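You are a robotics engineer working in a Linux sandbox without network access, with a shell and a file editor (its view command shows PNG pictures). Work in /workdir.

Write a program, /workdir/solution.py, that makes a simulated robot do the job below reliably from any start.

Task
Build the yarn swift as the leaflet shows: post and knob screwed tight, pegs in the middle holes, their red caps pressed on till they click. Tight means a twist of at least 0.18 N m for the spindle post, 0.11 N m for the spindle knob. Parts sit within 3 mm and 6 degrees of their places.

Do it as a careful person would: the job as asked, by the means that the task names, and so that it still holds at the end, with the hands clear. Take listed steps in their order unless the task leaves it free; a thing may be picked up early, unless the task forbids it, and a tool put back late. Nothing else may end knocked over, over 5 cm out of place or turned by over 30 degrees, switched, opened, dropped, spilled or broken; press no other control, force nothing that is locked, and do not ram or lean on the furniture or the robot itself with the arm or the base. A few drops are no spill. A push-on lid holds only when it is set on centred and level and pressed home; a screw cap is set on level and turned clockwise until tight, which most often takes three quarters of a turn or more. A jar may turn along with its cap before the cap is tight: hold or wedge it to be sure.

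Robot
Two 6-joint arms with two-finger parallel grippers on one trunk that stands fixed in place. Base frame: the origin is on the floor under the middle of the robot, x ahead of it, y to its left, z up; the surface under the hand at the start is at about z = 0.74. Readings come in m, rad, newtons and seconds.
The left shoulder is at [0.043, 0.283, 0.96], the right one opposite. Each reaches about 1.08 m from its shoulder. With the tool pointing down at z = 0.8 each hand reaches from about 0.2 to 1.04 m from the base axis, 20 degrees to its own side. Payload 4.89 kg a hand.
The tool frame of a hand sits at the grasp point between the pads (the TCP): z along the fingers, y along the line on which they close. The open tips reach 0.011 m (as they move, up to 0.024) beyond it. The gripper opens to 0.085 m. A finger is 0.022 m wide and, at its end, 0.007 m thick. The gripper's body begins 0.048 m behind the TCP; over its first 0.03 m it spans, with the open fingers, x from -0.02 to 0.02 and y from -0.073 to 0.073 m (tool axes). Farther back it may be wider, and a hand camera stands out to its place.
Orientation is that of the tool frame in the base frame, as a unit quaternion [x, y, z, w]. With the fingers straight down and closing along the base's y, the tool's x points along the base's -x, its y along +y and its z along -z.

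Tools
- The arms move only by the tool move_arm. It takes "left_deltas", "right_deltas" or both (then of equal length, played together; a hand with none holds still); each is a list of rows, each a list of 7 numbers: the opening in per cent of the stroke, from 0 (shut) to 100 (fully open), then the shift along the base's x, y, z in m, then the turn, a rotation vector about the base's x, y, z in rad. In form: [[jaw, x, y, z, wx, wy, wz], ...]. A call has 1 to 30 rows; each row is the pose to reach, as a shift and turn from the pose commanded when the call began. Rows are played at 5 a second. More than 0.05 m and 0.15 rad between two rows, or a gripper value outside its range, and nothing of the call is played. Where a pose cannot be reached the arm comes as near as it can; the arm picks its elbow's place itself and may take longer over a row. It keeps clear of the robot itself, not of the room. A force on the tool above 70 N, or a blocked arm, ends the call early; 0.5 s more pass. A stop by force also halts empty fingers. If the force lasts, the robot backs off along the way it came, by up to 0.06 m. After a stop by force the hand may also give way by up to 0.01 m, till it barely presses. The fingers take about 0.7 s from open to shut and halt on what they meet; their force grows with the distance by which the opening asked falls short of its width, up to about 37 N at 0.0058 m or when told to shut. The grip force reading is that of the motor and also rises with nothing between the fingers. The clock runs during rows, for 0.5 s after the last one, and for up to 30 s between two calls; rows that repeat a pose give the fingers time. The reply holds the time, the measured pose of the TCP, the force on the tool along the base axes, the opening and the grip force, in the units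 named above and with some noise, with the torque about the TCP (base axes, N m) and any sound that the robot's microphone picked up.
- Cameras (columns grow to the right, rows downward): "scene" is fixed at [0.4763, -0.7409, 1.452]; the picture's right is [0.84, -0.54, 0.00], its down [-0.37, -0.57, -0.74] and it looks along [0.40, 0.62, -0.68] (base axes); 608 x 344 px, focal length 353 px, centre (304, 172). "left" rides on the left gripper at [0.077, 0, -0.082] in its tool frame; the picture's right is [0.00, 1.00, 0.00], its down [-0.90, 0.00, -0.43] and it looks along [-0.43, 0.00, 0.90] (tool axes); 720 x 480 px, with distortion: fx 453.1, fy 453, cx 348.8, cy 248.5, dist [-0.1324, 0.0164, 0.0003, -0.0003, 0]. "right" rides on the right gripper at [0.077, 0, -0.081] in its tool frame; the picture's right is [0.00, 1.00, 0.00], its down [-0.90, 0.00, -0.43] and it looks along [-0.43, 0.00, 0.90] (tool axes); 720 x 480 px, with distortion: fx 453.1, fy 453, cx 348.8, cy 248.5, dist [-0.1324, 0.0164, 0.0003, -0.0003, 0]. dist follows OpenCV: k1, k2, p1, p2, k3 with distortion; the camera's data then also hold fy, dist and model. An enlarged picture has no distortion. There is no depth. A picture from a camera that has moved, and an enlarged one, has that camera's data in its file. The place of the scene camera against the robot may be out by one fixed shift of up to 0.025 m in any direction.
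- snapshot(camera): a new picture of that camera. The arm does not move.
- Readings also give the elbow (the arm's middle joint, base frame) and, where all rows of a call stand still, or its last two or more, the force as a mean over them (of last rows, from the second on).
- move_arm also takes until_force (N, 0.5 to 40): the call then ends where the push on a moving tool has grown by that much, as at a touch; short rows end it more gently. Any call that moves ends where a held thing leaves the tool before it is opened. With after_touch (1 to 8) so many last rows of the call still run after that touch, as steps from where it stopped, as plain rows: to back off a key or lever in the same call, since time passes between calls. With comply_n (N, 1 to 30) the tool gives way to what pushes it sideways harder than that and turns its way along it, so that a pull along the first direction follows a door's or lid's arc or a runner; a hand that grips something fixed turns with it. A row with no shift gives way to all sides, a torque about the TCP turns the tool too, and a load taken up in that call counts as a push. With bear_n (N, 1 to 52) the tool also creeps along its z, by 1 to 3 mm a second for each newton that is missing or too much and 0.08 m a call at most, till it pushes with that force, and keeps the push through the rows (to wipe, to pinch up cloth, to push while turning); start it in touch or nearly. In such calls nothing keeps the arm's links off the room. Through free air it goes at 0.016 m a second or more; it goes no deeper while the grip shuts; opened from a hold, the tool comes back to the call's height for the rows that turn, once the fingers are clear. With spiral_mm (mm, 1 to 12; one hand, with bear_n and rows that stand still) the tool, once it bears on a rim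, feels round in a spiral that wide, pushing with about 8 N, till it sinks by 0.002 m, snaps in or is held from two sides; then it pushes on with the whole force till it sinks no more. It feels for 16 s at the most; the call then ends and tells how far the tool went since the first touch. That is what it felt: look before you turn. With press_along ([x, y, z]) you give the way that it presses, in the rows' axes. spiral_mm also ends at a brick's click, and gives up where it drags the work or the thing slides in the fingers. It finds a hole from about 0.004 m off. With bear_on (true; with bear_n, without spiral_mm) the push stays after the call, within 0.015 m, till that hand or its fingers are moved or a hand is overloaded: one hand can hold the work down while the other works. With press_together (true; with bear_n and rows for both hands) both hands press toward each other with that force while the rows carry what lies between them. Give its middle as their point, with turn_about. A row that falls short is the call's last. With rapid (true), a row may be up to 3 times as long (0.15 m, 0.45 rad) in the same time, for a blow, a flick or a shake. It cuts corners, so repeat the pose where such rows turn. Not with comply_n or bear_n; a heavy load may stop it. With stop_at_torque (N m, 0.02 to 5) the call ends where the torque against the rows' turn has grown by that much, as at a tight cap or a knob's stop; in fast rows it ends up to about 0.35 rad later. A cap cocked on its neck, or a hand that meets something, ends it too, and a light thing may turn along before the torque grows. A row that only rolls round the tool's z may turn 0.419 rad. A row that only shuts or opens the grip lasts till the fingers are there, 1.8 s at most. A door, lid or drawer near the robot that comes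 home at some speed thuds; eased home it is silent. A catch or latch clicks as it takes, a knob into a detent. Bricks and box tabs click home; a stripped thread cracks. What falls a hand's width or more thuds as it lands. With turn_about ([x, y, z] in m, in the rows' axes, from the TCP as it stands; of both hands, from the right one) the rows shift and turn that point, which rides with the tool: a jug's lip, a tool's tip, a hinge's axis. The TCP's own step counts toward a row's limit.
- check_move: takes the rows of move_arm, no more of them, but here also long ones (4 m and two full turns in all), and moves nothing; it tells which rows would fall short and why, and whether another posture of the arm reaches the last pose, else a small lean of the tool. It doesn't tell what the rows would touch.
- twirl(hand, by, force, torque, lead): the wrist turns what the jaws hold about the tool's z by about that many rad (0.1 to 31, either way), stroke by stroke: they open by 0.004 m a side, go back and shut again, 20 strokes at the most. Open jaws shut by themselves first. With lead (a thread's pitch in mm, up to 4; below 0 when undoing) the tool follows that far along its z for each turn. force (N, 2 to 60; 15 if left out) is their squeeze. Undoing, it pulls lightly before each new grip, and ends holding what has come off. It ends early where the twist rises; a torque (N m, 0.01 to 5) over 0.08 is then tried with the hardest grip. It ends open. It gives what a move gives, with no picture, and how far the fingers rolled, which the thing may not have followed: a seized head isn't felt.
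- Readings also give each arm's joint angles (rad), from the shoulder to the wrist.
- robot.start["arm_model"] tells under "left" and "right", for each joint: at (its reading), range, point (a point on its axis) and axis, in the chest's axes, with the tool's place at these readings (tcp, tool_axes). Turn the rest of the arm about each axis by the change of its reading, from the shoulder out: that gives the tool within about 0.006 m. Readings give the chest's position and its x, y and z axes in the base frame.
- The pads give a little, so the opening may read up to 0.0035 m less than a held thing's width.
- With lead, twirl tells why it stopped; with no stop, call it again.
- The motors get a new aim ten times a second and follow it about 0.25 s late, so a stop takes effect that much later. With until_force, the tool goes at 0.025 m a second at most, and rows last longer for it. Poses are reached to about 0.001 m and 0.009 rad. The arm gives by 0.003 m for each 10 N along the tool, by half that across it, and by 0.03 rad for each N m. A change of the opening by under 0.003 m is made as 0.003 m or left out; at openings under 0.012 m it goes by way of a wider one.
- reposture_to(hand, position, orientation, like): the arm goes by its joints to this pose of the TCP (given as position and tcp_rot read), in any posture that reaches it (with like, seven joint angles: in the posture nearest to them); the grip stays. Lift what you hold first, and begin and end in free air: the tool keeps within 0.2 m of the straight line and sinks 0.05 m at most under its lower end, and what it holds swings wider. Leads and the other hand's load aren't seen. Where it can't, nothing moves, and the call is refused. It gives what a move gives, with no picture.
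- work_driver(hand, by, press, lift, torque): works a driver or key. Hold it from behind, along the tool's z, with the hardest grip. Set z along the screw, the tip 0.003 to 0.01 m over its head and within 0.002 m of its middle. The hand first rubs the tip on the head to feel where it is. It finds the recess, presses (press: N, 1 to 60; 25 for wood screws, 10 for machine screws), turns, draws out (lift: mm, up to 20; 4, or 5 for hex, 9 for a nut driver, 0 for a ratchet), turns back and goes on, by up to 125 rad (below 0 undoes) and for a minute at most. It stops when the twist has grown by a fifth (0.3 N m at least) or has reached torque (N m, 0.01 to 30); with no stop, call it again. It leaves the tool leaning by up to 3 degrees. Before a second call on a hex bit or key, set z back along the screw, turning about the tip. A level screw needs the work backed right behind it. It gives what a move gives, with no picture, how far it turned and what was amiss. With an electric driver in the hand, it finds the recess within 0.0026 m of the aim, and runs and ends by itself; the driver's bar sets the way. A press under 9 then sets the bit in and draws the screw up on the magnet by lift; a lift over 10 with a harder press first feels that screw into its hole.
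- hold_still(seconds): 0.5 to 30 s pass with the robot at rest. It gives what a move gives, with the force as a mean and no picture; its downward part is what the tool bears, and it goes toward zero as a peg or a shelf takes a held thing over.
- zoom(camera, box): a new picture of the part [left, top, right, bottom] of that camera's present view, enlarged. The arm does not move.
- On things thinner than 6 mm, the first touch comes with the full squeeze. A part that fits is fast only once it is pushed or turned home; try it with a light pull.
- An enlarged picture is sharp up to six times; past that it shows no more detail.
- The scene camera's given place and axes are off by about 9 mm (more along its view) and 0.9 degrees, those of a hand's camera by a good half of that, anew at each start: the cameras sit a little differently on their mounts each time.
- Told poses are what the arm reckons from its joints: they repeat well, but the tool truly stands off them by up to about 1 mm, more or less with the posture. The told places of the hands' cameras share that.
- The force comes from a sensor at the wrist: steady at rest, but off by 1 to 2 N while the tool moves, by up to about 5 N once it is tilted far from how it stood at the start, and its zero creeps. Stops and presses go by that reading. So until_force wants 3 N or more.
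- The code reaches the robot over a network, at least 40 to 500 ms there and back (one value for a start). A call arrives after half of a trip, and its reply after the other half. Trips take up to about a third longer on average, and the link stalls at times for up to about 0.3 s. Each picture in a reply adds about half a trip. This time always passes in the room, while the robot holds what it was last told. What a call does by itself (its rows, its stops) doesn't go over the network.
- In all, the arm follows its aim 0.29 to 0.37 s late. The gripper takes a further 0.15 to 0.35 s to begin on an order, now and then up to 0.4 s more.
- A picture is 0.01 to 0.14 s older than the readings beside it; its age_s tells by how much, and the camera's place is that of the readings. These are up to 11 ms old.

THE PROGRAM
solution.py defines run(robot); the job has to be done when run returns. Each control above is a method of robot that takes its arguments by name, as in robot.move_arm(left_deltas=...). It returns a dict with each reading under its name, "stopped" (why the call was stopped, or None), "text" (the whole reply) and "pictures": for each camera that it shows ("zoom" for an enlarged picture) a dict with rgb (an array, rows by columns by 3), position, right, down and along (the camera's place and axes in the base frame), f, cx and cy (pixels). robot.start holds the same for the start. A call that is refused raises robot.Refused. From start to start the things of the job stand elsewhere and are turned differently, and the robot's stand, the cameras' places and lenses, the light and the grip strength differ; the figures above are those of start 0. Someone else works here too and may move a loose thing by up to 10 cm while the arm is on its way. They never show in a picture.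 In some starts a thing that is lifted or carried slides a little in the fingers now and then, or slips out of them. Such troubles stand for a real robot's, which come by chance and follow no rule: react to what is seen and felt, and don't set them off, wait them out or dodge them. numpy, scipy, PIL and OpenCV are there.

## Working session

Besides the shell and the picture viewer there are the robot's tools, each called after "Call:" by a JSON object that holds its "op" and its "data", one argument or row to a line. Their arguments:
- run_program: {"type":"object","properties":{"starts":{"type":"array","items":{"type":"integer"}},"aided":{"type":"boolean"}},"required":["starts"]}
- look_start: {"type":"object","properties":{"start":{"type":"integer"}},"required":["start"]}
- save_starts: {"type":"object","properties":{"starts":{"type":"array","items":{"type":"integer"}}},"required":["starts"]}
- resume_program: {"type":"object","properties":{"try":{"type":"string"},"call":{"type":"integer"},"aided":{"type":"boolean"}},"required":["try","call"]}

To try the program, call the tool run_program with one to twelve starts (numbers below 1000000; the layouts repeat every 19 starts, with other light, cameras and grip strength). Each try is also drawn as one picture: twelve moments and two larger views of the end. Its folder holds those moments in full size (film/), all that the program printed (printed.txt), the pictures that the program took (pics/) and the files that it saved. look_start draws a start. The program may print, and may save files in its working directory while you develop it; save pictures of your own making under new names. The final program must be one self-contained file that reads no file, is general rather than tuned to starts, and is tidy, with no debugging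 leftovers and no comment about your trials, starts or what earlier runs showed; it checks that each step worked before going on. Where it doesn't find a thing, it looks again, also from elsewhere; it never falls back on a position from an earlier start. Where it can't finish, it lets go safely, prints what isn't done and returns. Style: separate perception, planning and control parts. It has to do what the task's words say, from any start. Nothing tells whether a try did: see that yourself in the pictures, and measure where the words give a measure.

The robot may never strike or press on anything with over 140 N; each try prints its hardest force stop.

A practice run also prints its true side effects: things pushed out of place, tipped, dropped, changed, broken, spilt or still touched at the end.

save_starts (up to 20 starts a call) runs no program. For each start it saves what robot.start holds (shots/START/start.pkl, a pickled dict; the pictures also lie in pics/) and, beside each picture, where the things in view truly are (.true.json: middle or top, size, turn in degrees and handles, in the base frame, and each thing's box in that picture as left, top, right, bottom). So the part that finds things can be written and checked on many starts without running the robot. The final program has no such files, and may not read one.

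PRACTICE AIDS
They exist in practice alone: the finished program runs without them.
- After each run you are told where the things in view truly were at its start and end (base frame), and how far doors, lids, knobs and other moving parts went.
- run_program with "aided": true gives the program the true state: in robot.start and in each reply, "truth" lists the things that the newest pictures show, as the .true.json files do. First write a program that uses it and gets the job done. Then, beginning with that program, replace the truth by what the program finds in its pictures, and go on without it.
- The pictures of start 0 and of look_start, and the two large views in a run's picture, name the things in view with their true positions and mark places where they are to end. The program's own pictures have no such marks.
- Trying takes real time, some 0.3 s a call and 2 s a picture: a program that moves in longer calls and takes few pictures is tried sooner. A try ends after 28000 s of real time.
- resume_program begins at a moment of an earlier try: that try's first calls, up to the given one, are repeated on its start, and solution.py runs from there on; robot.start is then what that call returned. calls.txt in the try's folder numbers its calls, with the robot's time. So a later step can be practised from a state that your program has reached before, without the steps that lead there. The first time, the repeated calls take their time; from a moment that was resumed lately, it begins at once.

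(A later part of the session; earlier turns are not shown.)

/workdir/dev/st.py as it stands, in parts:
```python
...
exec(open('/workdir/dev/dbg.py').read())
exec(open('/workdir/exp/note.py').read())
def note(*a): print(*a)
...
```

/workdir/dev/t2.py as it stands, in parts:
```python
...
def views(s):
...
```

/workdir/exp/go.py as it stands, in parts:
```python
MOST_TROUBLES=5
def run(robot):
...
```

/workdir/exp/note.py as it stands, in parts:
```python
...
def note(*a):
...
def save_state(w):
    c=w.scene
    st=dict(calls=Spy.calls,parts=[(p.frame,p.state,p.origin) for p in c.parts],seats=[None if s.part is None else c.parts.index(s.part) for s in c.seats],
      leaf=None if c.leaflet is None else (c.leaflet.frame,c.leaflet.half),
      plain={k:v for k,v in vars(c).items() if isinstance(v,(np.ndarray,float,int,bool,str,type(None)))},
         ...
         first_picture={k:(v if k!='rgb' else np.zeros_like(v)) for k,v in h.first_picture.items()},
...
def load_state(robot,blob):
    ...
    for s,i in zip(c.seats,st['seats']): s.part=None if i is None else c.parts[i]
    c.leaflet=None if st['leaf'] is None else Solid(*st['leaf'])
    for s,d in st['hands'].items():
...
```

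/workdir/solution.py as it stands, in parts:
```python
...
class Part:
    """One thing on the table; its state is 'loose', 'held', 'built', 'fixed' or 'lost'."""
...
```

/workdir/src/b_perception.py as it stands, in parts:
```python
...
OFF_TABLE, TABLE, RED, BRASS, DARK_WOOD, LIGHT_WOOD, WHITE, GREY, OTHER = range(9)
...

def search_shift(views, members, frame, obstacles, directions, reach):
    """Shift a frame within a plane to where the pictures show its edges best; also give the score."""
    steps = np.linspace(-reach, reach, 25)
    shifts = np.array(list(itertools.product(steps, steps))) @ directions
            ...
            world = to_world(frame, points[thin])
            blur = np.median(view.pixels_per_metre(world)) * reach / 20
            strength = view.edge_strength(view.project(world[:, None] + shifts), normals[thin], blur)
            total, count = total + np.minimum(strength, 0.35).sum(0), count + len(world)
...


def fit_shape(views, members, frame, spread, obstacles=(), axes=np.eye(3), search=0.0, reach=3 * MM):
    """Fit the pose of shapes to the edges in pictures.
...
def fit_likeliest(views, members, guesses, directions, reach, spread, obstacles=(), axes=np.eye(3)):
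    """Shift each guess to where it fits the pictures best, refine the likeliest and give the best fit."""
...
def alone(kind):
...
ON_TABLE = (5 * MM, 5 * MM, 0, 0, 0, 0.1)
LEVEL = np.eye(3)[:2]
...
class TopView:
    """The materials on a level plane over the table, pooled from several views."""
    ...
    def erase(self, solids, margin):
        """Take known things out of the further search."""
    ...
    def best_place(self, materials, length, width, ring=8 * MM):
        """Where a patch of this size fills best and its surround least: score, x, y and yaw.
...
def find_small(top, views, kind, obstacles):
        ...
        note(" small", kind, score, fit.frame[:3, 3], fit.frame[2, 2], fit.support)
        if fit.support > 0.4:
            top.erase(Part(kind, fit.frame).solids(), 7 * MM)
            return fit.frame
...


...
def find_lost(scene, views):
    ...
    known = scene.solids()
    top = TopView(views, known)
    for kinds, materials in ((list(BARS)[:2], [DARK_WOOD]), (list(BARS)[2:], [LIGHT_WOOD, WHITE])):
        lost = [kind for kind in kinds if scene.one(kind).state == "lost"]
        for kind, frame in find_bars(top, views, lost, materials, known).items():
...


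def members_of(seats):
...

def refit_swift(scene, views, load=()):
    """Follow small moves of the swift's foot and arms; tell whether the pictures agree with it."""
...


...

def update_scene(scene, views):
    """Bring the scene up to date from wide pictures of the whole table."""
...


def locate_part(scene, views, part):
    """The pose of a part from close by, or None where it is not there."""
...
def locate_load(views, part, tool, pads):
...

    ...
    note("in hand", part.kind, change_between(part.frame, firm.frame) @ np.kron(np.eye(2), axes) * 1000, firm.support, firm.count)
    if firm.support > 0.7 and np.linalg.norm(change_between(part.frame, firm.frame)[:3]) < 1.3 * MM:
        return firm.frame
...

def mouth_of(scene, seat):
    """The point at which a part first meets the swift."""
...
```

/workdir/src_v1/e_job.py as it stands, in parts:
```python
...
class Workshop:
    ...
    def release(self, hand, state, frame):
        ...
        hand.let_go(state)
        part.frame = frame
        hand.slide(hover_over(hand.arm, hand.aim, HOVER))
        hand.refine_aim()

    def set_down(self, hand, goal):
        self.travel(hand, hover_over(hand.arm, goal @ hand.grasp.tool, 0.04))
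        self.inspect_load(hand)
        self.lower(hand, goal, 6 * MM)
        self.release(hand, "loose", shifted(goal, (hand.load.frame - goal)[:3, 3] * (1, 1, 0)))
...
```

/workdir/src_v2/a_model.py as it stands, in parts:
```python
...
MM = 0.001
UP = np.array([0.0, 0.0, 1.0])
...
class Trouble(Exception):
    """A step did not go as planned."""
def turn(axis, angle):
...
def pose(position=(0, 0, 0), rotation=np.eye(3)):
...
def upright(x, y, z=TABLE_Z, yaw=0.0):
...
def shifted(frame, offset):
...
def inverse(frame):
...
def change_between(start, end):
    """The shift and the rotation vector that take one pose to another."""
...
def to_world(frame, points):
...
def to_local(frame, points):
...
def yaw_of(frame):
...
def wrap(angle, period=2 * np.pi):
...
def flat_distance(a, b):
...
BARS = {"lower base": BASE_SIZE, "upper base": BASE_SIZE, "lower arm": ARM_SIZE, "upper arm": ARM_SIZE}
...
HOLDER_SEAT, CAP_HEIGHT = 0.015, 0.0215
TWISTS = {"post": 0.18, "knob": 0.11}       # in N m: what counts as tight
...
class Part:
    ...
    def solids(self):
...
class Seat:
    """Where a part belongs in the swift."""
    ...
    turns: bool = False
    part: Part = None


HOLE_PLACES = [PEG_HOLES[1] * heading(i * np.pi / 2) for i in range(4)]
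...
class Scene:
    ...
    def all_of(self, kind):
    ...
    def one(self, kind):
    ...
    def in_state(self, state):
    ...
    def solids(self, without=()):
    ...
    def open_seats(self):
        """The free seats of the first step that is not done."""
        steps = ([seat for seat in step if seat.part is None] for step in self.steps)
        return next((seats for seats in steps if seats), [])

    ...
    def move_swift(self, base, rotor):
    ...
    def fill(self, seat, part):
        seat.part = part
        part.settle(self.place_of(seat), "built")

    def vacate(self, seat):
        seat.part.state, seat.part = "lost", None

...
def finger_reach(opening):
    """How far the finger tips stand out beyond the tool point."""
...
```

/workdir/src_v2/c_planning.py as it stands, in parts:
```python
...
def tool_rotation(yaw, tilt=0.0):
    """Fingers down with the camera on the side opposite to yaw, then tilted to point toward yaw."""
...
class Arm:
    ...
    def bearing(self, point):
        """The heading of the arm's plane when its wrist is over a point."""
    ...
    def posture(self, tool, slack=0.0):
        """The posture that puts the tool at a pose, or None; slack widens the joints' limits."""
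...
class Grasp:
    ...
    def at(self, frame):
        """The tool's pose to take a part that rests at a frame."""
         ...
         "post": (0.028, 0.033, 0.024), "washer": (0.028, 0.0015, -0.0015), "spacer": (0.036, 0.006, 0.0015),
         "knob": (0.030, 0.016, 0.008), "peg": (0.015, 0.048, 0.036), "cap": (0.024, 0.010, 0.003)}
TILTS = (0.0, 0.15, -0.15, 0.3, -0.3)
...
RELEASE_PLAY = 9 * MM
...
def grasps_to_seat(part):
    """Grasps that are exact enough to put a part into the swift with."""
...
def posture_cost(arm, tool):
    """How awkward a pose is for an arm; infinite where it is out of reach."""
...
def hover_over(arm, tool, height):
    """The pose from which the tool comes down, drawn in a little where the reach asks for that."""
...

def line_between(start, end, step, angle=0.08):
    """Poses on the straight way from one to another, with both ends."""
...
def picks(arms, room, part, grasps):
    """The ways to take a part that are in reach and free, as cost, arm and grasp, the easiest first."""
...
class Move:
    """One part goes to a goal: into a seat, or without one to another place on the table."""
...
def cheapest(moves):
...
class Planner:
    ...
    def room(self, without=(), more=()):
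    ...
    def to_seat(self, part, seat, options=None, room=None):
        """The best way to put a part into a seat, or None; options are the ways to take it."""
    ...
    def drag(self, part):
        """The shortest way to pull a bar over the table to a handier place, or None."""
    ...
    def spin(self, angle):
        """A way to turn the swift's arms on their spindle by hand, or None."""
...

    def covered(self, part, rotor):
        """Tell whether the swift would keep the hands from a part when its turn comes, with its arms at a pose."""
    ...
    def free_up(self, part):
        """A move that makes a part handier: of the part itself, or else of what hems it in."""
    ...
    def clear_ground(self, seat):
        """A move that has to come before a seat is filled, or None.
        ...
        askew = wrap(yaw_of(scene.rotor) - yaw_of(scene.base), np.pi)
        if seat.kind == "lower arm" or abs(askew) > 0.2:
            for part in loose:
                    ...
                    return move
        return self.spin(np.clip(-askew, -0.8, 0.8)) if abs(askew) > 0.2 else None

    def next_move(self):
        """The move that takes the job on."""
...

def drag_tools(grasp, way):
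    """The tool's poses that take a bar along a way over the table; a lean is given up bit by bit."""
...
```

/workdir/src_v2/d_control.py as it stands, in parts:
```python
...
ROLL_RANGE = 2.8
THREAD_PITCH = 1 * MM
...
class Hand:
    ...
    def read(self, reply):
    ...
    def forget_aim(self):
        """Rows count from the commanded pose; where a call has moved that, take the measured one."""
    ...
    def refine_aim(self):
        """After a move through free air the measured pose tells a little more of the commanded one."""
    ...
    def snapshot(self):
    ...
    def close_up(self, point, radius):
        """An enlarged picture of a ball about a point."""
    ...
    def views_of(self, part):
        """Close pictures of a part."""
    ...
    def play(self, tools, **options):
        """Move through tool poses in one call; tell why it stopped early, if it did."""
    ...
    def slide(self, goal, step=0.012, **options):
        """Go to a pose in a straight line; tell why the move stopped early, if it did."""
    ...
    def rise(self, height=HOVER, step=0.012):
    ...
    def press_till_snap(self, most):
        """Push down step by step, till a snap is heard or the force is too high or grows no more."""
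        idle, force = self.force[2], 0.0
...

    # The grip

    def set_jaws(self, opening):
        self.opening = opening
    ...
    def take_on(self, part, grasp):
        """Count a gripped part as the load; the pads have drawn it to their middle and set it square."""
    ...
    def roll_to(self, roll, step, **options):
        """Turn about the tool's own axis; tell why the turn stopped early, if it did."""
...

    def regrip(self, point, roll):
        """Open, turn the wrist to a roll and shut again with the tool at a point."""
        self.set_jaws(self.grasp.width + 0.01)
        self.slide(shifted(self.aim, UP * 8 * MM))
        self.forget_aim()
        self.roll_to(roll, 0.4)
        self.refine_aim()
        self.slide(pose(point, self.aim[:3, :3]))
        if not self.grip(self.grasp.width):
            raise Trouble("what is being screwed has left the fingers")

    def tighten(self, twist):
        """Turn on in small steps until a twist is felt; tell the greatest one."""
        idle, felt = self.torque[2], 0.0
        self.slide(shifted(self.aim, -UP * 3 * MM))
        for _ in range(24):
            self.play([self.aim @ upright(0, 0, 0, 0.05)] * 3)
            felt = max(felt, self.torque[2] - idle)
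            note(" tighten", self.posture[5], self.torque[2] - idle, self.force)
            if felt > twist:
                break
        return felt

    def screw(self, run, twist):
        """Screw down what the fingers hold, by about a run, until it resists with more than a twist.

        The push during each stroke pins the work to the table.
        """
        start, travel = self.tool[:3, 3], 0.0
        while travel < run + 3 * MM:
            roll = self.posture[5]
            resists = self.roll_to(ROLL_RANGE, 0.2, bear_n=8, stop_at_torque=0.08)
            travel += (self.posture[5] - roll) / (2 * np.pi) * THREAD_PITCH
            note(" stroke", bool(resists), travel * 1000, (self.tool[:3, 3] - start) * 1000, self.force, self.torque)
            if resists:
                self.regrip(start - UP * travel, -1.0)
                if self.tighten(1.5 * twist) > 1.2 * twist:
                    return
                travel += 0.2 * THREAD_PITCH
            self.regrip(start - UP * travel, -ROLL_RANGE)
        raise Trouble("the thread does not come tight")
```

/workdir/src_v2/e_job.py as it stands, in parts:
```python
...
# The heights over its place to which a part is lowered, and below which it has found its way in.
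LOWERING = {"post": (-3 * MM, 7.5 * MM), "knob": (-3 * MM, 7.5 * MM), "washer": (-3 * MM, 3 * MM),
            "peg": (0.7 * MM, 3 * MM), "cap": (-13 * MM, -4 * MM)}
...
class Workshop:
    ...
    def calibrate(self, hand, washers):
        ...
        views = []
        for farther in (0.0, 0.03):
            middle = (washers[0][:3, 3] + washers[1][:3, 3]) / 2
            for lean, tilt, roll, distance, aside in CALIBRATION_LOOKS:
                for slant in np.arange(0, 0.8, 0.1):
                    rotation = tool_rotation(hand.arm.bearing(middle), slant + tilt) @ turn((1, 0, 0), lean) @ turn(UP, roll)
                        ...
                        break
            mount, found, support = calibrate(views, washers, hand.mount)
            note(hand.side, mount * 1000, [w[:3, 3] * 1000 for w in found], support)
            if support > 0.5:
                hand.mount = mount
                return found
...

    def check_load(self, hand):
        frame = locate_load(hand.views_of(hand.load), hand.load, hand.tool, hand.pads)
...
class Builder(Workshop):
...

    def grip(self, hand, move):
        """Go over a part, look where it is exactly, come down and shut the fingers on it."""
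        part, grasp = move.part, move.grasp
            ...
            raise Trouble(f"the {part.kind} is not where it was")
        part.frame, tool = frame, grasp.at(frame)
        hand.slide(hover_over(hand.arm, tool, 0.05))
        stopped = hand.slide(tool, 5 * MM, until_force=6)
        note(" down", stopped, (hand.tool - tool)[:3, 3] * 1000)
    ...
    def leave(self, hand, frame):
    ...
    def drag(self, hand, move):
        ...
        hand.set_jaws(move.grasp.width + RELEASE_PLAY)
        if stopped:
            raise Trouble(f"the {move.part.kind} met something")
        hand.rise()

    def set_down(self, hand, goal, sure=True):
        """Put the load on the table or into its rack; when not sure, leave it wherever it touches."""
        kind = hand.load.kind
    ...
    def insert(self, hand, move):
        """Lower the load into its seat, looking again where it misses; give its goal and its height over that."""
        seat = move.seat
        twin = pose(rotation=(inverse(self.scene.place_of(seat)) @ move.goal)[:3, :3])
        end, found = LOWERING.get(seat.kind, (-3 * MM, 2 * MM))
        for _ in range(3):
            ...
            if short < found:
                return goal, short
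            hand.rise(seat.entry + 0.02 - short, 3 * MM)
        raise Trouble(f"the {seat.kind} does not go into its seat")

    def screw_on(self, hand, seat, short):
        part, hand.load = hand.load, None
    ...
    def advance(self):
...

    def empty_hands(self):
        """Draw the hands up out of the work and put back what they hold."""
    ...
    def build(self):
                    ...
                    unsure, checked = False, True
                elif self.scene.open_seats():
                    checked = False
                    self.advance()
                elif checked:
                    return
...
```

```bash
cd /workdir && python3 - <<'E'
def edit(p,pairs):
    s=open(p).read()
    for a,b in pairs:
        if isinstance(a,tuple):
            i=s.index(a[0]); j=s.index(a[1],i); s=s[:i]+b+s[j:]
        else:
            assert s.count(a)==1,(p,a,s.count(a)); s=s.replace(a,b)
    open(p,'w').write(s)
import inspect
open('dev/ed.py','w').write('''def edit(p,pairs):
    p='/workdir/'+p; s=open(p).read()
    for a,b in pairs:
        if isinstance(a,tuple):
            assert s.count(a[0])==1,(p,a[0],s.count(a[0]))
            i=s.index(a[0]); j=s.index(a[1],i+1) if a[1] else len(s); s=s[:i]+b+s[j:]
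        else:
            assert s.count(a)==1,(p,a,s.count(a)); s=s.replace(a,b)
    open(p,'w').write(s)
''')
edit('src/a_model.py',[
("    part: Part = None\n","    part: Part = None\n    fast: bool = False      # its part is in and, where that is asked, screwed tight or clicked home\n"),
('''"""The free seats of the first step that is not done."""
        steps = ([seat for seat in step if seat.part is None] for step in self.steps)''',
'''"""The unfinished seats of the first step that is not done."""
        steps = ([seat for seat in step if not seat.fast] for step in self.steps)'''),
('''        seat.part = part
''','''        seat.part, seat.fast = part, seat.kind not in ("post", "knob", "cap")
'''),
('seat.part.state, seat.part = "lost", None','seat.part.state, seat.part, seat.fast = "lost", None, False'),
])
edit('src/b_perception.py',[
(("def refit_swift(","def update_scene("),'''def fit_cross(views, seats, frame, spread, obstacles):
    """Fit the swift's foot or its arms near a pose; where that fits poorly, try all other turns too."""
    fit = fit_shape(views, members_of(seats), frame, spread, obstacles, reach=4 * MM)
    if fit.support > 0.7 or fit.count < 100:
        return fit
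    period = np.pi if len(seats) == 1 else np.pi / 2
    guesses = [frame @ upright(0, 0, 0, yaw) for yaw in np.arange(-period / 2, period / 2, 0.04)]
    scores = [search_shift(views, members_of(seats[:2]), guess, obstacles, LEVEL, 4 * MM, 5)[1] for guess in guesses]
    turned = fit_shape(views, members_of(seats), guesses[np.argmax(scores)], spread, obstacles, reach=6 * MM)
    return turned if turned.support > fit.support + 0.03 else fit


def refit_swift(scene, views, load=()):
    """Follow turns and small shifts of the swift's foot and arms; tell whether the pictures agree with it."""
    agrees = True
    for turns in (False, True):
        seats = scene.built(turns)
        if not seats:
            scene.move_swift(scene.base, scene.base)
            continue
        frame = scene.rotor if turns else scene.base
        others = scene.solids([seat.part for seat in seats]) + list(load)
        fit = fit_cross(views, seats, frame, (MM, MM, 0, 0, 0, 0.1) if turns else ON_TABLE, others)
        note("swift", turns, (fit.frame - frame)[:3, 3] * 1000, wrap(yaw_of(fit.frame) - yaw_of(frame)), fit.support, fit.count)
        if fit.support < 0.4 or fit.count < 100:
            agrees &= fit.count < 100
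        elif turns:
            scene.move_swift(scene.base, fit.frame)
        else:
            scene.move_swift(fit.frame, shifted(scene.rotor, (fit.frame - frame)[:3, 3]))
    return agrees


def find_swift(scene, views):
    """Find the swift again after it was shoved."""
    seats = scene.built(False)
    if len(seats) == 1:
        scene.vacate(seats[0])
        return
    others = scene.solids(scene.in_state("built"))
    _, x, y, yaw = TopView(views, others).best_place([DARK_WOOD], BASE_LENGTH, BASE_WIDTH)
    guesses = [scene.base, upright(x, y, yaw=yaw_of(scene.base) + wrap(yaw - yaw_of(scene.base), np.pi / 2))]
    base = fit_likeliest(views, members_of(seats[:2]), guesses, LEVEL, 0.015, ON_TABLE, others).frame
    scene.move_swift(base, base @ inverse(scene.base) @ scene.rotor)
    refit_swift(scene, views)


'''),
("def search_shift(views, members, frame, obstacles, directions, reach):","def search_shift(views, members, frame, obstacles, directions, reach, grid=25):"),
("steps = np.linspace(-reach, reach, 25)","steps = np.linspace(-reach, reach, grid)"),
("* reach / 20\n","* (steps[1] - steps[0]) * 0.6\n"),
(("    if firm.support > 0.7 and np.linalg.norm(change_between(part.frame, firm.frame)[:3])","def mouth_of"),
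'''    aside = abs(to_local(tool, firm.frame[:3, 3])[0] - to_local(tool, part.frame[:3, 3])[0])
    if firm.support > (0.9 if long else 0.7) and aside < 1.3 * MM:
        return firm.frame
    swings = np.arange(-0.6, 0.61, 0.05) if part.kind in BARS else np.arange(-0.2, 0.21, 0.1) * (part.kind != "cap")
    guesses = [pose(pads, turn(axes[:, 1], swing)) @ shifted(part.frame, -pads - 5 * MM * UP) for swing in swings]
    directions = np.array([UP, axes[:, 0] * (0.3 if long else 0.05)])
    spread = ((2 if long else 0.4) * MM, MM, 5 * MM, 0, 0.1 * (part.kind != "cap"), 0.01)
    slid = fit_likeliest(views, alone(part.kind), guesses, directions, 0.01, spread, axes=axes)
    note("   slid?", change_between(part.frame, slid.frame) @ np.kron(np.eye(2), axes) * 1000, slid.support, slid.count)
    best = slid if slid.support > firm.support + (0.08 if long else -0.03) else firm
    note("   SLID" if best is slid else "   firm")
    return best.frame if best.support > 0.5 else None


'''),
])
edit('src/c_planning.py',[
('"cap": (0.024, 0.010, 0.003)}','"cap": (0.024, 0.010, 0.001)}'),
("def line_between(start, end",'''def viewpoint(arm, point, distance, aside=0.0, tilt=0.0, twist=np.eye(3)):
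    """A pose from which the hand's camera sees a point, as upright as the arm's reach allows; or None."""
    for slant in np.arange(0, 0.8, 0.1):
        rotation = tool_rotation(arm.bearing(point), slant + tilt) @ twist
        tool = pose(point - rotation @ (0.02, aside, distance), rotation)
        if posture_cost(arm, tool) < 0.6:
            return tool
    return None


def line_between(start, end'''),
('''if seat.kind == "lower arm" or abs(askew) > 0.2:''','''if seat.kind == "lower arm" or abs(askew) > 0.2:'''),
("return self.spin(np.clip(-askew, -0.8, 0.8)) if abs(askew) > 0.2 else None","return self.align_arms() if seat.kind in (\"peg\", \"cap\") else None"),
("    def covered(self, part, rotor):",'''    def align_arms(self):
        """The move that turns the swift's arms back over its foot, or None."""
        askew = wrap(yaw_of(self.scene.rotor) - yaw_of(self.scene.base), np.pi)
        return self.spin(np.clip(-askew, -0.8, 0.8)) if abs(askew) > 0.06 else None

    def covered(self, part, rotor):'''),
(("    def next_move(self):","def drag_tools"),'''    def fastening(self, seat):
        """The move that screws down or presses home what already sits in a seat."""
        for cost, arm, grasp in picks(self.arms, self.room([seat.part]), seat.part, grasps_to_seat(seat.part)):
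            return Move(seat.part, arm, grasp, seat.part.frame, cost, seat)
        raise Trouble(f"there is no way to get at the {seat.kind}")

    def next_move(self):
        """The move that takes the job on, or None when it is done."""
        seats = self.scene.open_seats()
        if not seats:
            return self.align_arms()
        for seat in seats:
            if seat.part is not None:
                return self.fastening(seat)
        parts = [part for part in self.scene.all_of(seats[0].kind) if part.state == "loose"]
        if not parts:
            raise Trouble(f"a {seats[0].kind} is missing")
        return (self.clear_ground(seats[0]) or cheapest(self.to_seat(part, seat) for part in parts for seat in seats)
                or self.free_up(parts[0]))


'''),
])
edit('src/d_control.py',[
(("    def regrip(self, point, roll):",None),'''    def regrip(self, point, roll):
        """Open, turn the wrist to a roll and shut again with the tool at a point; tell the idle wrist's twist."""
        self.set_jaws(self.grasp.width + 0.01)
        self.slide(shifted(self.aim, UP * 8 * MM))
        self.forget_aim()
        self.roll_to(roll, 0.4)
        self.refine_aim()
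        self.slide(pose(point, self.aim[:3, :3]))
        idle = self.torque[2]
        if not self.grip(self.grasp.width):
            raise Trouble("what is being screwed has left the fingers")
        return idle

    def tighten(self, twist, idle):
        """Push down and turn on in small steps until a twist is felt twice; tell the second greatest one."""
        felt = [0.0, 0.0]
        self.slide(shifted(self.aim, -UP * 6 * MM), 2 * MM)
        while len(felt) < 22 and sorted(felt)[-2] < twist and max(felt) < 1.4 * twist:
            self.play([self.aim @ upright(0, 0, 0, 0.04)] * 3)
            felt.append(self.torque[2] - idle)
            note(" tighten", self.posture[5], felt[-1], self.force, self.tool[2, 3] * 1000)
        self.slide(shifted(self.aim, UP * 5 * MM), 2 * MM)
        return max(sorted(felt)[-2], max(felt) / 1.4)

    def screw(self, run, twist):
        """Screw down what the fingers hold, by about a run, until it resists with more than a twist.

        The push during each stroke pins the work to the table.
        """
        start, travel = self.tool[:3, 3], 0.0
        while travel < run + 3 * MM:
            roll = self.posture[5]
            resists = self.roll_to(ROLL_RANGE, 0.2, bear_n=8, stop_at_torque=0.08)
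            travel += (self.posture[5] - roll) / (2 * np.pi) * THREAD_PITCH
            note(" stroke", bool(resists), travel * 1000, (self.tool[:3, 3] - start) * 1000, self.force, self.torque)
            if resists:
                if self.tighten(1.4 * twist, self.regrip(start - UP * travel, -1.0)) > 1.2 * twist:
                    return
                travel += 0.13 * THREAD_PITCH
            self.regrip(start - UP * travel, -ROLL_RANGE)
        raise Trouble("the thread does not come tight")
'''),
])
edit('src/e_job.py',[
(("                for slant in np.arange(0, 0.8, 0.1):","            mount, found, support"),
'''                twist = turn((1, 0, 0), lean) @ turn(UP, roll)
                tool = viewpoint(hand.arm, middle, distance + farther, aside, tilt, twist)
                if tool is not None:
                    self.travel(hand, tool)
                    views.append(hand.close_up(middle, 0.062))
'''),
("for farther in (0.0, 0.03):","for farther, enough in ((0.0, 0.65), (0.03, 0.4)):"),
("            if support > 0.5:\n","            if support > enough:\n"),
("    def check_load(self, hand):",'''    def look_at_swift(self, hand):
        self.travel(hand, viewpoint(hand.arm, self.scene.base[:3, 3], 0.33))
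        if not refit_swift(self.scene, [hand.snapshot()]):
            raise Trouble("the swift is not where it was")

    def check_load(self, hand):'''),
("    def grip(self, hand, move):\n        \"\"\"Go over a part, look where it is exactly, come down and shut the fingers on it.\"\"\"",
 "    def approach(self, hand, move):\n        \"\"\"Go over a part and look where it is exactly; give the tool's pose for the grasp.\"\"\""),
('''        part.frame, tool = frame, grasp.at(frame)
        hand.slide(hover_over(hand.arm, tool, 0.05))
''','''        part.frame = frame
        hand.slide(hover_over(hand.arm, grasp.at(frame), 0.05))
        return grasp.at(frame)

    def grip(self, hand, move):
        """Come down on a part and shut the fingers on it."""
        part, grasp, tool = move.part, move.grasp, self.approach(hand, move)
'''),
('''        if stopped:
            raise Trouble(f"the {move.part.kind} met something")
        hand.rise()
''','''        if stopped:
            raise Trouble(f"the {move.part.kind} met something")
        hand.rise()
        if move.seat is not None:
            self.look_at_swift(hand)
'''),
(("    def screw_on(self, hand, seat, short):","    def empty_hands(self):"),'''    def screw_on(self, hand, seat):
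        """Screw down the gripped part that sits on its thread."""
        try:
            hand.screw(seat.entry - 3 * MM, TWISTS[seat.kind])
        finally:
            hand.set_jaws(hand.grasp.width + RELEASE_PLAY)
        seat.fast = True
        hand.rise()
        self.look_at_swift(hand)

    def press_on(self, hand, move):
        """Press a cap home from above with the shut fingers."""
        tool = self.approach(hand, move)
        on_top = pose(to_world(move.part.frame, (0, 0, CAP_HEIGHT)) - tool[:3, 2] * finger_reach(0.0), tool[:3, :3])
        hand.set_jaws(0.0)
        hand.slide(shifted(on_top, UP * 0.012))
        hand.slide(shifted(on_top, -UP * 0.013), 2 * MM, until_force=4)
        move.seat.fast = hand.press_till_snap(45)
        hand.slide(shifted(on_top, UP * 8 * MM), 1.5 * MM)
        hand.rise(0.03)
        if not move.seat.fast:
            raise Trouble("a cap does not click")

    def fit(self, hand, move):
        """Build the load into the swift and look that it sits there."""
        part, seat = move.part, move.seat
        if seat.kind == "lower base":
            self.set_down(hand, move.goal)
            self.scene.move_swift(part.frame, part.frame)
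            goal = part.frame
        else:
            goal = self.insert(hand, move)
        if seat.kind in TWISTS:
            hand.load = None
            self.scene.fill(seat, part)
            self.screw_on(hand, seat)
            return
        clicked = seat.kind == "cap" and hand.press_till_snap(16)
        if seat.kind == "cap":
            hand.slide(goal @ hand.grasp.tool, 1.5 * MM)    # the swift's arms rock under the push, so ease it off
        if hand.load is not None:
            self.leave(hand, goal)
        self.scene.fill(seat, part)
        seat.fast |= clicked
        frame = locate_part(self.scene, hand.views_of(part), part)
        if frame is None or flat_distance(frame, part.frame) > 5 * MM:
            raise Trouble(f"the {part.kind} is not seen in its seat")

    # The course of the job

    def carry_out(self, move):
        hand, built = self.hands[move.arm.side], move.part.state == "built"
        hand.sounds = ""
        if built and move.part.kind == "cap":
            self.press_on(hand, move)
            return
        self.grip(hand, move)
        if move.drag:
            self.drag(hand, move)
        elif built:
            hand.grasp = move.grasp
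            self.screw_on(hand, move.seat)
        else:
            hand.take_on(move.part, move.grasp)
            hand.rise()
            self.check_load(hand)
            if move.seat is None:
                self.set_down(hand, move.goal)
            else:
                self.fit(hand, move)
        if "thud" in hand.sounds:
            raise Trouble("something fell")

'''),
('''                elif self.scene.open_seats():
                    checked = False
                    self.advance()
''','''                elif move := self.planner.next_move():
                    checked = False
                    self.carry_out(move)
'''),
("looking again where it misses; give its goal and its height over that.","looking again where it misses; give the pose that it has there."),
("                return goal, short\n","                return goal\n"),
("if seat.part is None]\n        print","if not seat.fast]\n        print"),
('"washer": (-3 * MM, 3 * MM),','"washer": (-3 * MM, 3 * MM),'),
("LOWERING.get(seat.kind, (-3 * MM, 2 * MM))","LOWERING.get(seat.kind, (-3 * MM, 3 * MM))"),
])
edit('src/d_control.py',[
('''or the force is too high or grows no more."""''','''or the force is too high or grows no more; tell if it snapped."""'''),
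('''                break

    # The grip''','''                break
        return "snap" in self.sounds

    # The grip'''),
])
edit('exp/note.py',[
("for s in c.seats],","for s in c.seats],fast=[s.fast for s in c.seats],"),
("    c.leaflet=None","    for s,f in zip(c.seats,st.get('fast',[i is not None for i in st['seats']])): s.fast=f\n    c.leaflet=None"),
])
E
sed -i 's/MOST_TROUBLES=5/MOST_TROUBLES=7/' exp/go.py; ./build.sh exp/note.py exp/go.py; python3 -m pyflakes solution.py 2>/dev/null | head
```

```text
Traceback (most recent call last):
  File "<stdin>", line 144, in <module>
  File "<stdin>", line 5, in edit
TypeError: index() argument 1 must be str, not None
```

```bash
cd /workdir && python3 - <<'E'
exec(open('dev/ed.py').read())
edit('src/d_control.py',[
(("    def regrip(self, point, roll):",None),'''    def regrip(self, point, roll):
        """Open, turn the wrist to a roll and shut again with the tool at a point; tell the idle wrist's twist."""
        self.set_jaws(self.grasp.width + 0.01)
        self.slide(shifted(self.aim, UP * 8 * MM))
        self.forget_aim()
        self.roll_to(roll, 0.4)
        self.refine_aim()
        self.slide(pose(point, self.aim[:3, :3]))
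        idle = self.torque[2]
        if not self.grip(self.grasp.width):
            raise Trouble("what is being screwed has left the fingers")
        return idle

    def tighten(self, twist, idle):
        """Push down and turn on in small steps until a twist is felt twice; tell the second greatest one."""
        felt = [0.0, 0.0]
        self.slide(shifted(self.aim, -UP * 6 * MM), 2 * MM)
        while len(felt) < 22 and sorted(felt)[-2] < twist and max(felt) < 1.4 * twist:
            self.play([self.aim @ upright(0, 0, 0, 0.04)] * 3)
            felt.append(self.torque[2] - idle)
            note(" tighten", self.posture[5], felt[-1], self.force, self.tool[2, 3] * 1000)
        self.slide(shifted(self.aim, UP * 5 * MM), 2 * MM)
        return max(sorted(felt)[-2], max(felt) / 1.4)

    def screw(self, run, twist):
        """Screw down what the fingers hold, by about a run, until it resists with more than a twist.

        The push during each stroke pins the work to the table.
        """
        start, travel = self.tool[:3, 3], 0.0
        while travel < run + 3 * MM:
            roll = self.posture[5]
            resists = self.roll_to(ROLL_RANGE, 0.2, bear_n=8, stop_at_torque=0.08)
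            travel += (self.posture[5] - roll) / (2 * np.pi) * THREAD_PITCH
            note(" stroke", bool(resists), travel * 1000, (self.tool[:3, 3] - start) * 1000, self.force, self.torque)
            if resists:
                if self.tighten(1.4 * twist, self.regrip(start - UP * travel, -1.0)) > 1.2 * twist:
                    return
                travel += 0.13 * THREAD_PITCH
            self.regrip(start - UP * travel, -ROLL_RANGE)
        raise Trouble("the thread does not come tight")
'''),
('''or the force is too high or grows no more."""''','''or the force is too high or grows no more; tell if it snapped."""'''),
('''                break

    # The grip''','''                break
        return "snap" in self.sounds

    # The grip'''),
])
edit('src/e_job.py',[
(("                for slant in np.arange(0, 0.8, 0.1):","            mount, found, support"),
'''                twist = turn((1, 0, 0), lean) @ turn(UP, roll)
                tool = viewpoint(hand.arm, middle, distance + farther, aside, tilt, twist)
                if tool is not None:
                    self.travel(hand, tool)
                    views.append(hand.close_up(middle, 0.062))
'''),
("for farther in (0.0, 0.03):","for farther, enough in ((0.0, 0.65), (0.03, 0.4)):"),
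("            if support > 0.5:\n","            if support > enough:\n"),
("    def check_load(self, hand):",'''    def look_at_swift(self, hand):
        self.travel(hand, viewpoint(hand.arm, self.scene.base[:3, 3], 0.33))
        if not refit_swift(self.scene, [hand.snapshot()]):
            raise Trouble("the swift is not where it was")

    def check_load(self, hand):'''),
("    def grip(self, hand, move):\n        \"\"\"Go over a part, look where it is exactly, come down and shut the fingers on it.\"\"\"",
 "    def approach(self, hand, move):\n        \"\"\"Go over a part and look where it is exactly; give the tool's pose for the grasp.\"\"\""),
('''        part.frame, tool = frame, grasp.at(frame)
        hand.slide(hover_over(hand.arm, tool, 0.05))
''','''        part.frame = frame
        hand.slide(hover_over(hand.arm, grasp.at(frame), 0.05))
        return grasp.at(frame)

    def grip(self, hand, move):
        """Come down on a part and shut the fingers on it."""
        part, grasp, tool = move.part, move.grasp, self.approach(hand, move)
'''),
('''        if stopped:
            raise Trouble(f"the {move.part.kind} met something")
        hand.rise()
''','''        if stopped:
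            raise Trouble(f"the {move.part.kind} met something")
        hand.rise()
        if move.seat is not None:
            self.look_at_swift(hand)
'''),
(("    def screw_on(self, hand, seat, short):","    def empty_hands(self):"),'''    def screw_on(self, hand, seat):
        """Screw down the gripped part that sits on its thread."""
        try:
            hand.screw(seat.entry - 3 * MM, TWISTS[seat.kind])
        finally:
            hand.set_jaws(hand.grasp.width + RELEASE_PLAY)
        seat.fast = True
        hand.rise()
        self.look_at_swift(hand)

    def press_on(self, hand, move):
        """Press a cap home from above with the shut fingers."""
        tool = self.approach(hand, move)
        on_top = pose(to_world(move.part.frame, (0, 0, CAP_HEIGHT)) - tool[:3, 2] * finger_reach(0.0), tool[:3, :3])
        hand.set_jaws(0.0)
        hand.slide(shifted(on_top, UP * 0.012))
        hand.slide(shifted(on_top, -UP * 0.013), 2 * MM, until_force=4)
        move.seat.fast = hand.press_till_snap(45)
        hand.slide(shifted(on_top, UP * 8 * MM), 1.5 * MM)
        hand.rise(0.03)
        if not move.seat.fast:
            raise Trouble("a cap does not click")

    def fit(self, hand, move):
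        """Build the load into the swift and look that it sits there."""
        part, seat = move.part, move.seat
        if seat.kind == "lower base":
            self.set_down(hand, move.goal)
            self.scene.move_swift(part.frame, part.frame)
            goal = part.frame
        else:
            goal = self.insert(hand, move)
        if seat.kind in TWISTS:
            hand.load = None
            self.scene.fill(seat, part)
            self.screw_on(hand, seat)
            return
        clicked = seat.kind == "cap" and hand.press_till_snap(16)
        if seat.kind == "cap":
            hand.slide(goal @ hand.grasp.tool, 1.5 * MM)    # the swift's arms rock under the push, so ease it off
        if hand.load is not None:
            self.leave(hand, goal)
        self.scene.fill(seat, part)
        seat.fast |= clicked
        frame = locate_part(self.scene, hand.views_of(part), part)
        if frame is None or flat_distance(frame, part.frame) > 5 * MM:
            raise Trouble(f"the {part.kind} is not seen in its seat")

    # The course of the job

    def carry_out(self, move):
        hand, built = self.hands[move.arm.side], move.part.state == "built"
        hand.sounds = ""
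        if built and move.part.kind == "cap":
            self.press_on(hand, move)
            return
        self.grip(hand, move)
        if move.drag:
            self.drag(hand, move)
        elif built:
            hand.grasp = move.grasp
            self.screw_on(hand, move.seat)
        else:
            hand.take_on(move.part, move.grasp)
            hand.rise()
            self.check_load(hand)
            if move.seat is None:
                self.set_down(hand, move.goal)
            else:
                self.fit(hand, move)
        if "thud" in hand.sounds:
            raise Trouble("something fell")

'''),
('''                elif self.scene.open_seats():
                    checked = False
                    self.advance()
''','''                elif move := self.planner.next_move():
                    checked = False
                    self.carry_out(move)
'''),
("looking again where it misses; give its goal and its height over that.","looking again where it misses; give the pose that it has there."),
("                return goal, short\n","                return goal\n"),
("if seat.part is None]\n        print","if not seat.fast]\n        print"),
("LOWERING.get(seat.kind, (-3 * MM, 2 * MM))","LOWERING.get(seat.kind, (-3 * MM, 3 * MM))"),
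])
edit('src/b_perception.py',[
("    top = TopView(views, known)\n","    top = TopView(views, known)\n    top.erase([scene.leaflet] if scene.leaflet else [], 0.015)\n"),
("        if fit.support > 0.4:\n            top.erase(Part(kind","        if fit.support > (0.5 if kind == \"peg\" else 0.4):\n            top.erase(Part(kind"),
])
edit('exp/note.py',[
("for s in c.seats],","for s in c.seats],fast=[s.fast for s in c.seats],"),
("    c.leaflet=None","    for s,f in zip(c.seats,st.get('fast',[i is not None for i in st['seats']])): s.fast=f\n    c.leaflet=None"),
])
E
sed -i 's/MOST_TROUBLES=5/MOST_TROUBLES=7/' exp/go.py; ./build.sh exp/note.py exp/go.py; python3 -m pyflakes solution.py 2>&1 | head; grep -n "def erase" -A8 src/b_perception.py
```

```text
python3.13: No module named pyflakes
286:    def erase(self, solids, margin):
287-        """Take known things out of the further search."""
288-        for solid in solids:
289-            level = self.points.copy()
290-            level[..., 2] = solid.frame[2, 3]
291-            self.shares[solid.distance(level) < margin] = 0
292-
293-    def best_place(self, materials, length, width, ring=8 * MM):
294-        """Where a patch of this size fills best and its surround least: score, x, y and yaw.
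```

Call:
{"op": "run_program", "data": {
  "starts": [1,2,3,4],
  "aided": true
}}

```text
start 1: the program ran to its end; ended at 2021 s after 810 calls; force stops 0; side effects: sw peg2 on the floor; picture: runs/030_start1/film.png
truly, at the start (base frame, m): 
truly, at the end (base frame, m): studded foot bar middle [0.728, -0.121, 0.756], turned -120.0 degrees; cross foot bar middle [0.728, -0.12, 0.751], turned 150.0 degrees; swift arm middle [0.728, -0.121, 0.824], turned 144.0 degrees; swift arm middle [0.728, -0.121, 0.824], turned 53.0 degrees; brass washer middle [0.728, -0.121, 0.834], turned -56.0 degrees; yarn peg middle [0.602, -0.041, 0.874], turned 8.0 degrees; yarn peg middle [0.813, -0.01, 0.866], turned 38.0 degrees; yarn peg middle [0.286, 0.104, 0.008], turned -171.0 degrees; yarn peg middle [0.643, -0.233, 0.866], turned 10.0 degrees; spindle post middle [0.728, -0.121, 0.804], turned 50.0 degrees; spindle knob middle [0.728, -0.121, 0.849], turned -4.0 degrees; peg cap middle [0.643, -0.233, 0.918], turned -10.0 degrees; peg cap middle [0.955, -0.078, 0.752], turned 175.0 degrees; peg cap middle [0.858, -0.24, 0.75], turned -69.0 degrees; peg cap middle [0.959, -0.1, 0.75], turned -146.0 degrees
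Looking again: the cap is not where it was
Looking again: the cap is not seen in its seat
Looking again: a peg is missing
Looking again: a peg is missing
Looking again: a peg is missing
Looking again: a peg is missing
Looking again: a peg is missing
Looking again: a peg is missing

start 2: the program ran to its end; ended at 1330 s after 599 calls; force stops 0; side effects: sw tip3 is still touched; picture: runs/030_start2/film.png
truly, at the start (base frame, m): 
truly, at the end (base frame, m): studded foot bar middle [0.738, -0.082, 0.756], turned -122.0 degrees; cross foot bar middle [0.738, -0.082, 0.751], turned 149.0 degrees; swift arm middle [0.738, -0.082, 0.824], turned 58.0 degrees; swift arm middle [0.738, -0.081, 0.824], turned -32.0 degrees; brass washer middle [0.738, -0.082, 0.834], turned -122.0 degrees; yarn peg middle [0.812, 0.037, 0.866], turned -62.0 degrees; yarn peg middle [0.664, -0.201, 0.866], turned -77.0 degrees; yarn peg middle [0.856, -0.156, 0.866], turned -76.0 degrees; yarn peg middle [0.62, -0.007, 0.866], turned -63.0 degrees; spindle post middle [0.738, -0.082, 0.804], turned 150.0 degrees; spindle knob middle [0.738, -0.082, 0.849], turned 16.0 degrees; peg cap middle [0.664, -0.201, 0.918], turned -117.0 degrees; peg cap middle [0.856, -0.156, 0.918], turned 141.0 degrees; peg cap middle [0.62, -0.007, 0.918], turned 6.0 degrees; peg cap middle [0.898, -0.134, 1.024], turned -166.0 degrees; leaflet middle [1.17, -0.094, 0.873], turned -82.0 degrees
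Looking again: the knob could not be gripped
Looking again: there is no free way for the right arm
Looking again: there is no free way for the right arm
Looking again: there is no free way for the right arm
Looking again: there is no free way for the right arm
Looking again: there is no free way for the right arm
Looking again: the right arm is in an unknown posture
Looking again: the right arm is in an unknown posture
   ~~~~~~~~~~~~~^^^^^^^^^^^^^^^^^^^^^^^^^^^^^^^^^^^^^^^^^^^^^^^^^^^^^^^^^^^^^^^^^^^
  File "solution.py", line 2038, in set_down
    self.travel(hand, hover_over(hand.arm, goal @ hand.grasp.tool, 0.045))
    ~~~~~~~~~~~^^^^^^^^^^^^^^^^^^^^^^^^^^^^^^^^^^^^^^^^^^^^^^^^^^^^^^^^^^^
  File "solution.py", line 1904, in travel
    stops = room.route(hand.arm, hand.posture, goal, carried)
                                 ^^^^^^^^^^^^
  File "solution.py", line 1681, in posture
    raise Trouble(f"the {self.side} arm is in an unknown posture")
<run_path>.Trouble: the right arm is in an unknown posture

start 3: the program ran to its end; ended at 1915 s after 798 calls; force stops 0; side effects: none; picture: runs/030_start3/film.png
truly, at the start (base frame, m): 
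truly, at the end (base frame, m): studded foot bar middle [0.726, -0.039, 0.756], turned -127.0 degrees; cross foot bar middle [0.726, -0.039, 0.751], turned 144.0 degrees; nylon ring middle [0.726, -0.038, 0.81], turned 132.0 degrees; swift arm middle [0.726, -0.039, 0.824], turned -126.0 degrees; swift arm middle [0.726, -0.039, 0.824], turned -37.0 degrees; brass washer middle [0.726, -0.039, 0.834], turned -109.0 degrees; yarn peg middle [0.615, 0.046, 0.867], turned -67.0 degrees; yarn peg middle [0.644, -0.152, 0.866], turned -81.0 degrees; yarn peg middle [0.837, -0.124, 0.865], turned -53.0 degrees; yarn peg middle [0.963, -0.28, 0.754], turned -96.0 degrees; spindle post middle [0.726, -0.039, 0.804], turned 27.0 degrees; spindle knob middle [0.726, -0.039, 0.849], turned 100.0 degrees; peg cap middle [0.663, -0.198, 0.75], turned 166.0 degrees; peg cap middle [0.709, -0.197, 0.75], turned -67.0 degrees; peg cap middle [0.942, -0.216, 0.75], turned 37.0 degrees; peg cap middle [1.045, -0.412, 0.75], turned 1.0 degrees
Looking again: the peg is not seen in its seat
Looking again: there is no free way for the right arm
Looking again: a peg is missing
Looking again: a peg is missing
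Looking again: a peg is missing
Looking again: a peg is missing
Looking again: a peg is missing
Looking again: a peg is missing

start 4: the program ran to its end; ended at 1871 s after 775 calls; force stops 0; side effects: sw peg0 on the floor; picture: runs/030_start4/film.png
truly, at the start (base frame, m): 
truly, at the end (base frame, m): studded foot bar middle [0.708, -0.13, 0.756], turned 48.0 degrees; cross foot bar middle [0.708, -0.13, 0.751], turned 139.0 degrees; swift arm middle [0.708, -0.13, 0.824], turned -133.0 degrees; swift arm middle [0.709, -0.13, 0.824], turned -43.0 degrees; brass washer middle [0.708, -0.13, 0.834], turned -128.0 degrees; yarn peg middle [0.812, -0.225, 0.865], turned -88.0 degrees; yarn peg middle [0.691, -0.225, 0.748], turned 151.0 degrees; yarn peg middle [0.804, -0.028, 0.866], turned -86.0 degrees; spindle post middle [0.708, -0.13, 0.804], turned -8.0 degrees; spindle knob middle [0.708, -0.13, 0.849], turned -108.0 degrees; peg cap middle [0.713, -0.223, 0.75], turned -99.0 degrees; peg cap middle [0.769, -0.33, 0.75], turned -93.0 degrees; peg cap middle [0.76, -0.264, 0.75], turned -75.0 degrees; peg cap middle [0.979, -0.278, 0.75], turned 107.0 degrees
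Looking again: the knob could not be gripped
Looking again: something fell
Looking again: a peg is missing
Looking again: a peg is missing
Looking again: a peg is missing
Looking again: a peg is missing
Looking again: a peg is missing
Looking again: a peg is missing
```

```bash
cd /workdir && cat > dev/lg.sh <<'E'
#!/bin/bash
# lg.sh RUN FROM TO : log lines between two calls
awk -v a=$2 -v b=$3 '$1>=a && $1<=b' /workdir/runs/$1/log.txt | grep -v "${4:-check\|  firm\|slid?}" | cut -c1-150
E
chmod +x dev/lg.sh; for s in 1 3 4; do echo == $s; grep "TROUBLE\|HEARD\|STOPPED\|PICK peg\|PICK cap\|PICK .* arm" runs/030_start$s/log.txt | cut -c1-110 | grep -v missing; done
```

```text
== 1
244 PICK cap by right 0.0 0.401 [ 0.66 -0.28  0.74] [ 0.01  0.61  1.83  0.    0.   -0.52]
259 PICK lower arm seat left 0.856 1.142 [0.93 0.45 0.74] [0.2  1.05 0.95 0.   0.   0.3 ]
283 PICK upper arm seat right 0.456 0.867 [ 0.82 -0.44  0.74] [-0.19  0.96  1.15  0.    0.   -0.42]
402 PICK peg seat right 0.0 0.023 [ 0.91 -0.34  0.76] [-0.06  1.03  0.84  0.    0.   -0.06]
422 PICK peg seat right 0.0 0.025 [ 0.86 -0.34  0.76] [-0.06  0.9   1.1   0.    0.   -0.06]
440 PICK peg seat right 0.0 0.027 [ 0.81 -0.34  0.76] [-0.07  0.78  1.32  0.    0.   -0.07]
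457 PICK peg seat right 0.0 0.053 [ 0.76 -0.34  0.76] [-0.07  0.68  1.51  0.    0.   -0.07]
475 PICK cap seat right 0.0 0.378 [ 0.66 -0.39  0.74] [-0.17  0.6   1.86  0.    0.    0.09]
502 PICK cap seat left 0.0 0.14 [ 0.61 -0.05  0.91] [-0.52  0.6   1.32  0.    0.    0.04]
516   HEARD snap
518 PICK cap seat right 0.0 1.055 [ 0.94 -0.18  0.74] [ 0.12  1.32  0.4   0.    0.   -0.67]
523 TROUBLE the cap is not where it was
545 PICK cap seat right 0.6 1.395 [ 1.   -0.21  0.74] [ 0.04  1.31  0.52  0.27  0.14 -0.46]
568 TROUBLE the cap is not seen in its seat
570   HEARD thud
572   HEARD thud, thud
== 3
271 PICK lower arm seat left 0.456 0.864 [0.9  0.53 0.74] [ 0.29  1.22  0.61  0.    0.   -0.11]
294 PICK upper arm seat right 0.66 1.379 [ 0.83 -0.37  0.74] [-0.1   1.03  0.99  0.    0.   -0.09]
412 PICK peg seat right 0.0 0.015 [ 0.9  -0.28  0.76] [0.   1.05 0.8  0.   0.   0.  ]
432 PICK peg seat right 0.0 0.017 [ 0.85 -0.28  0.76] [0.   0.91 1.07 0.   0.   0.  ]
449   HEARD thud
450 TROUBLE the peg is not seen in its seat
493 PICK lower arm seat right 0.9 0.922 [ 0.73 -0.04  0.81] [ 0.36  0.99  0.86  0.    0.   -0.14]
504 PICK peg seat right 0.0 0.014 [ 0.8  -0.28  0.76] [0.   0.8  1.29 0.   0.   0.  ]
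521 PICK peg seat right 0.0 0.015 [ 0.75 -0.28  0.76] [0.   0.7  1.48 0.   0.   0.  ]
539 PICK peg seat right 0.0 0.825 [0.7  0.02 0.75] [ 0.71  1.23  0.68 -0.38 -0.72 -1.03]
547 TROUBLE there is no free way for the right arm
555   HEARD thud
== 4
255 PICK lower arm seat left 0.456 0.874 [0.72 0.45 0.74] [ 0.3   0.69  1.68  0.    0.   -1.49]
278 PICK upper arm seat right 0.456 1.161 [ 0.91 -0.48  0.74] [-0.21  1.24  0.57  0.    0.   -0.39]
341 TROUBLE the knob could not be gripped
445 PICK peg seat right 0.0 0.029 [ 0.91 -0.39  0.76] [-0.12  1.02  0.86  0.    0.   -0.12]
465 PICK peg seat right 0.0 0.032 [ 0.76 -0.38  0.76] [-0.14  0.68  1.52  0.    0.    0.12]
484 PICK peg seat right 0.0 0.033 [ 0.86 -0.39  0.76] [-0.12  0.89  1.12  0.    0.   -0.12]
502 PICK lower arm seat right 0.9 1.318 [ 0.71 -0.12  0.81] [ 0.29  0.84  1.15  0.    0.   -0.47]
510   HEARD thud, thud, thud, thud
511   HEARD thud, thud
513 TROUBLE something fell
555 PICK peg seat right 0.0 0.027 [ 0.81 -0.38  0.76] [-0.13  0.78  1.33  0.    0.   -0.13]
```

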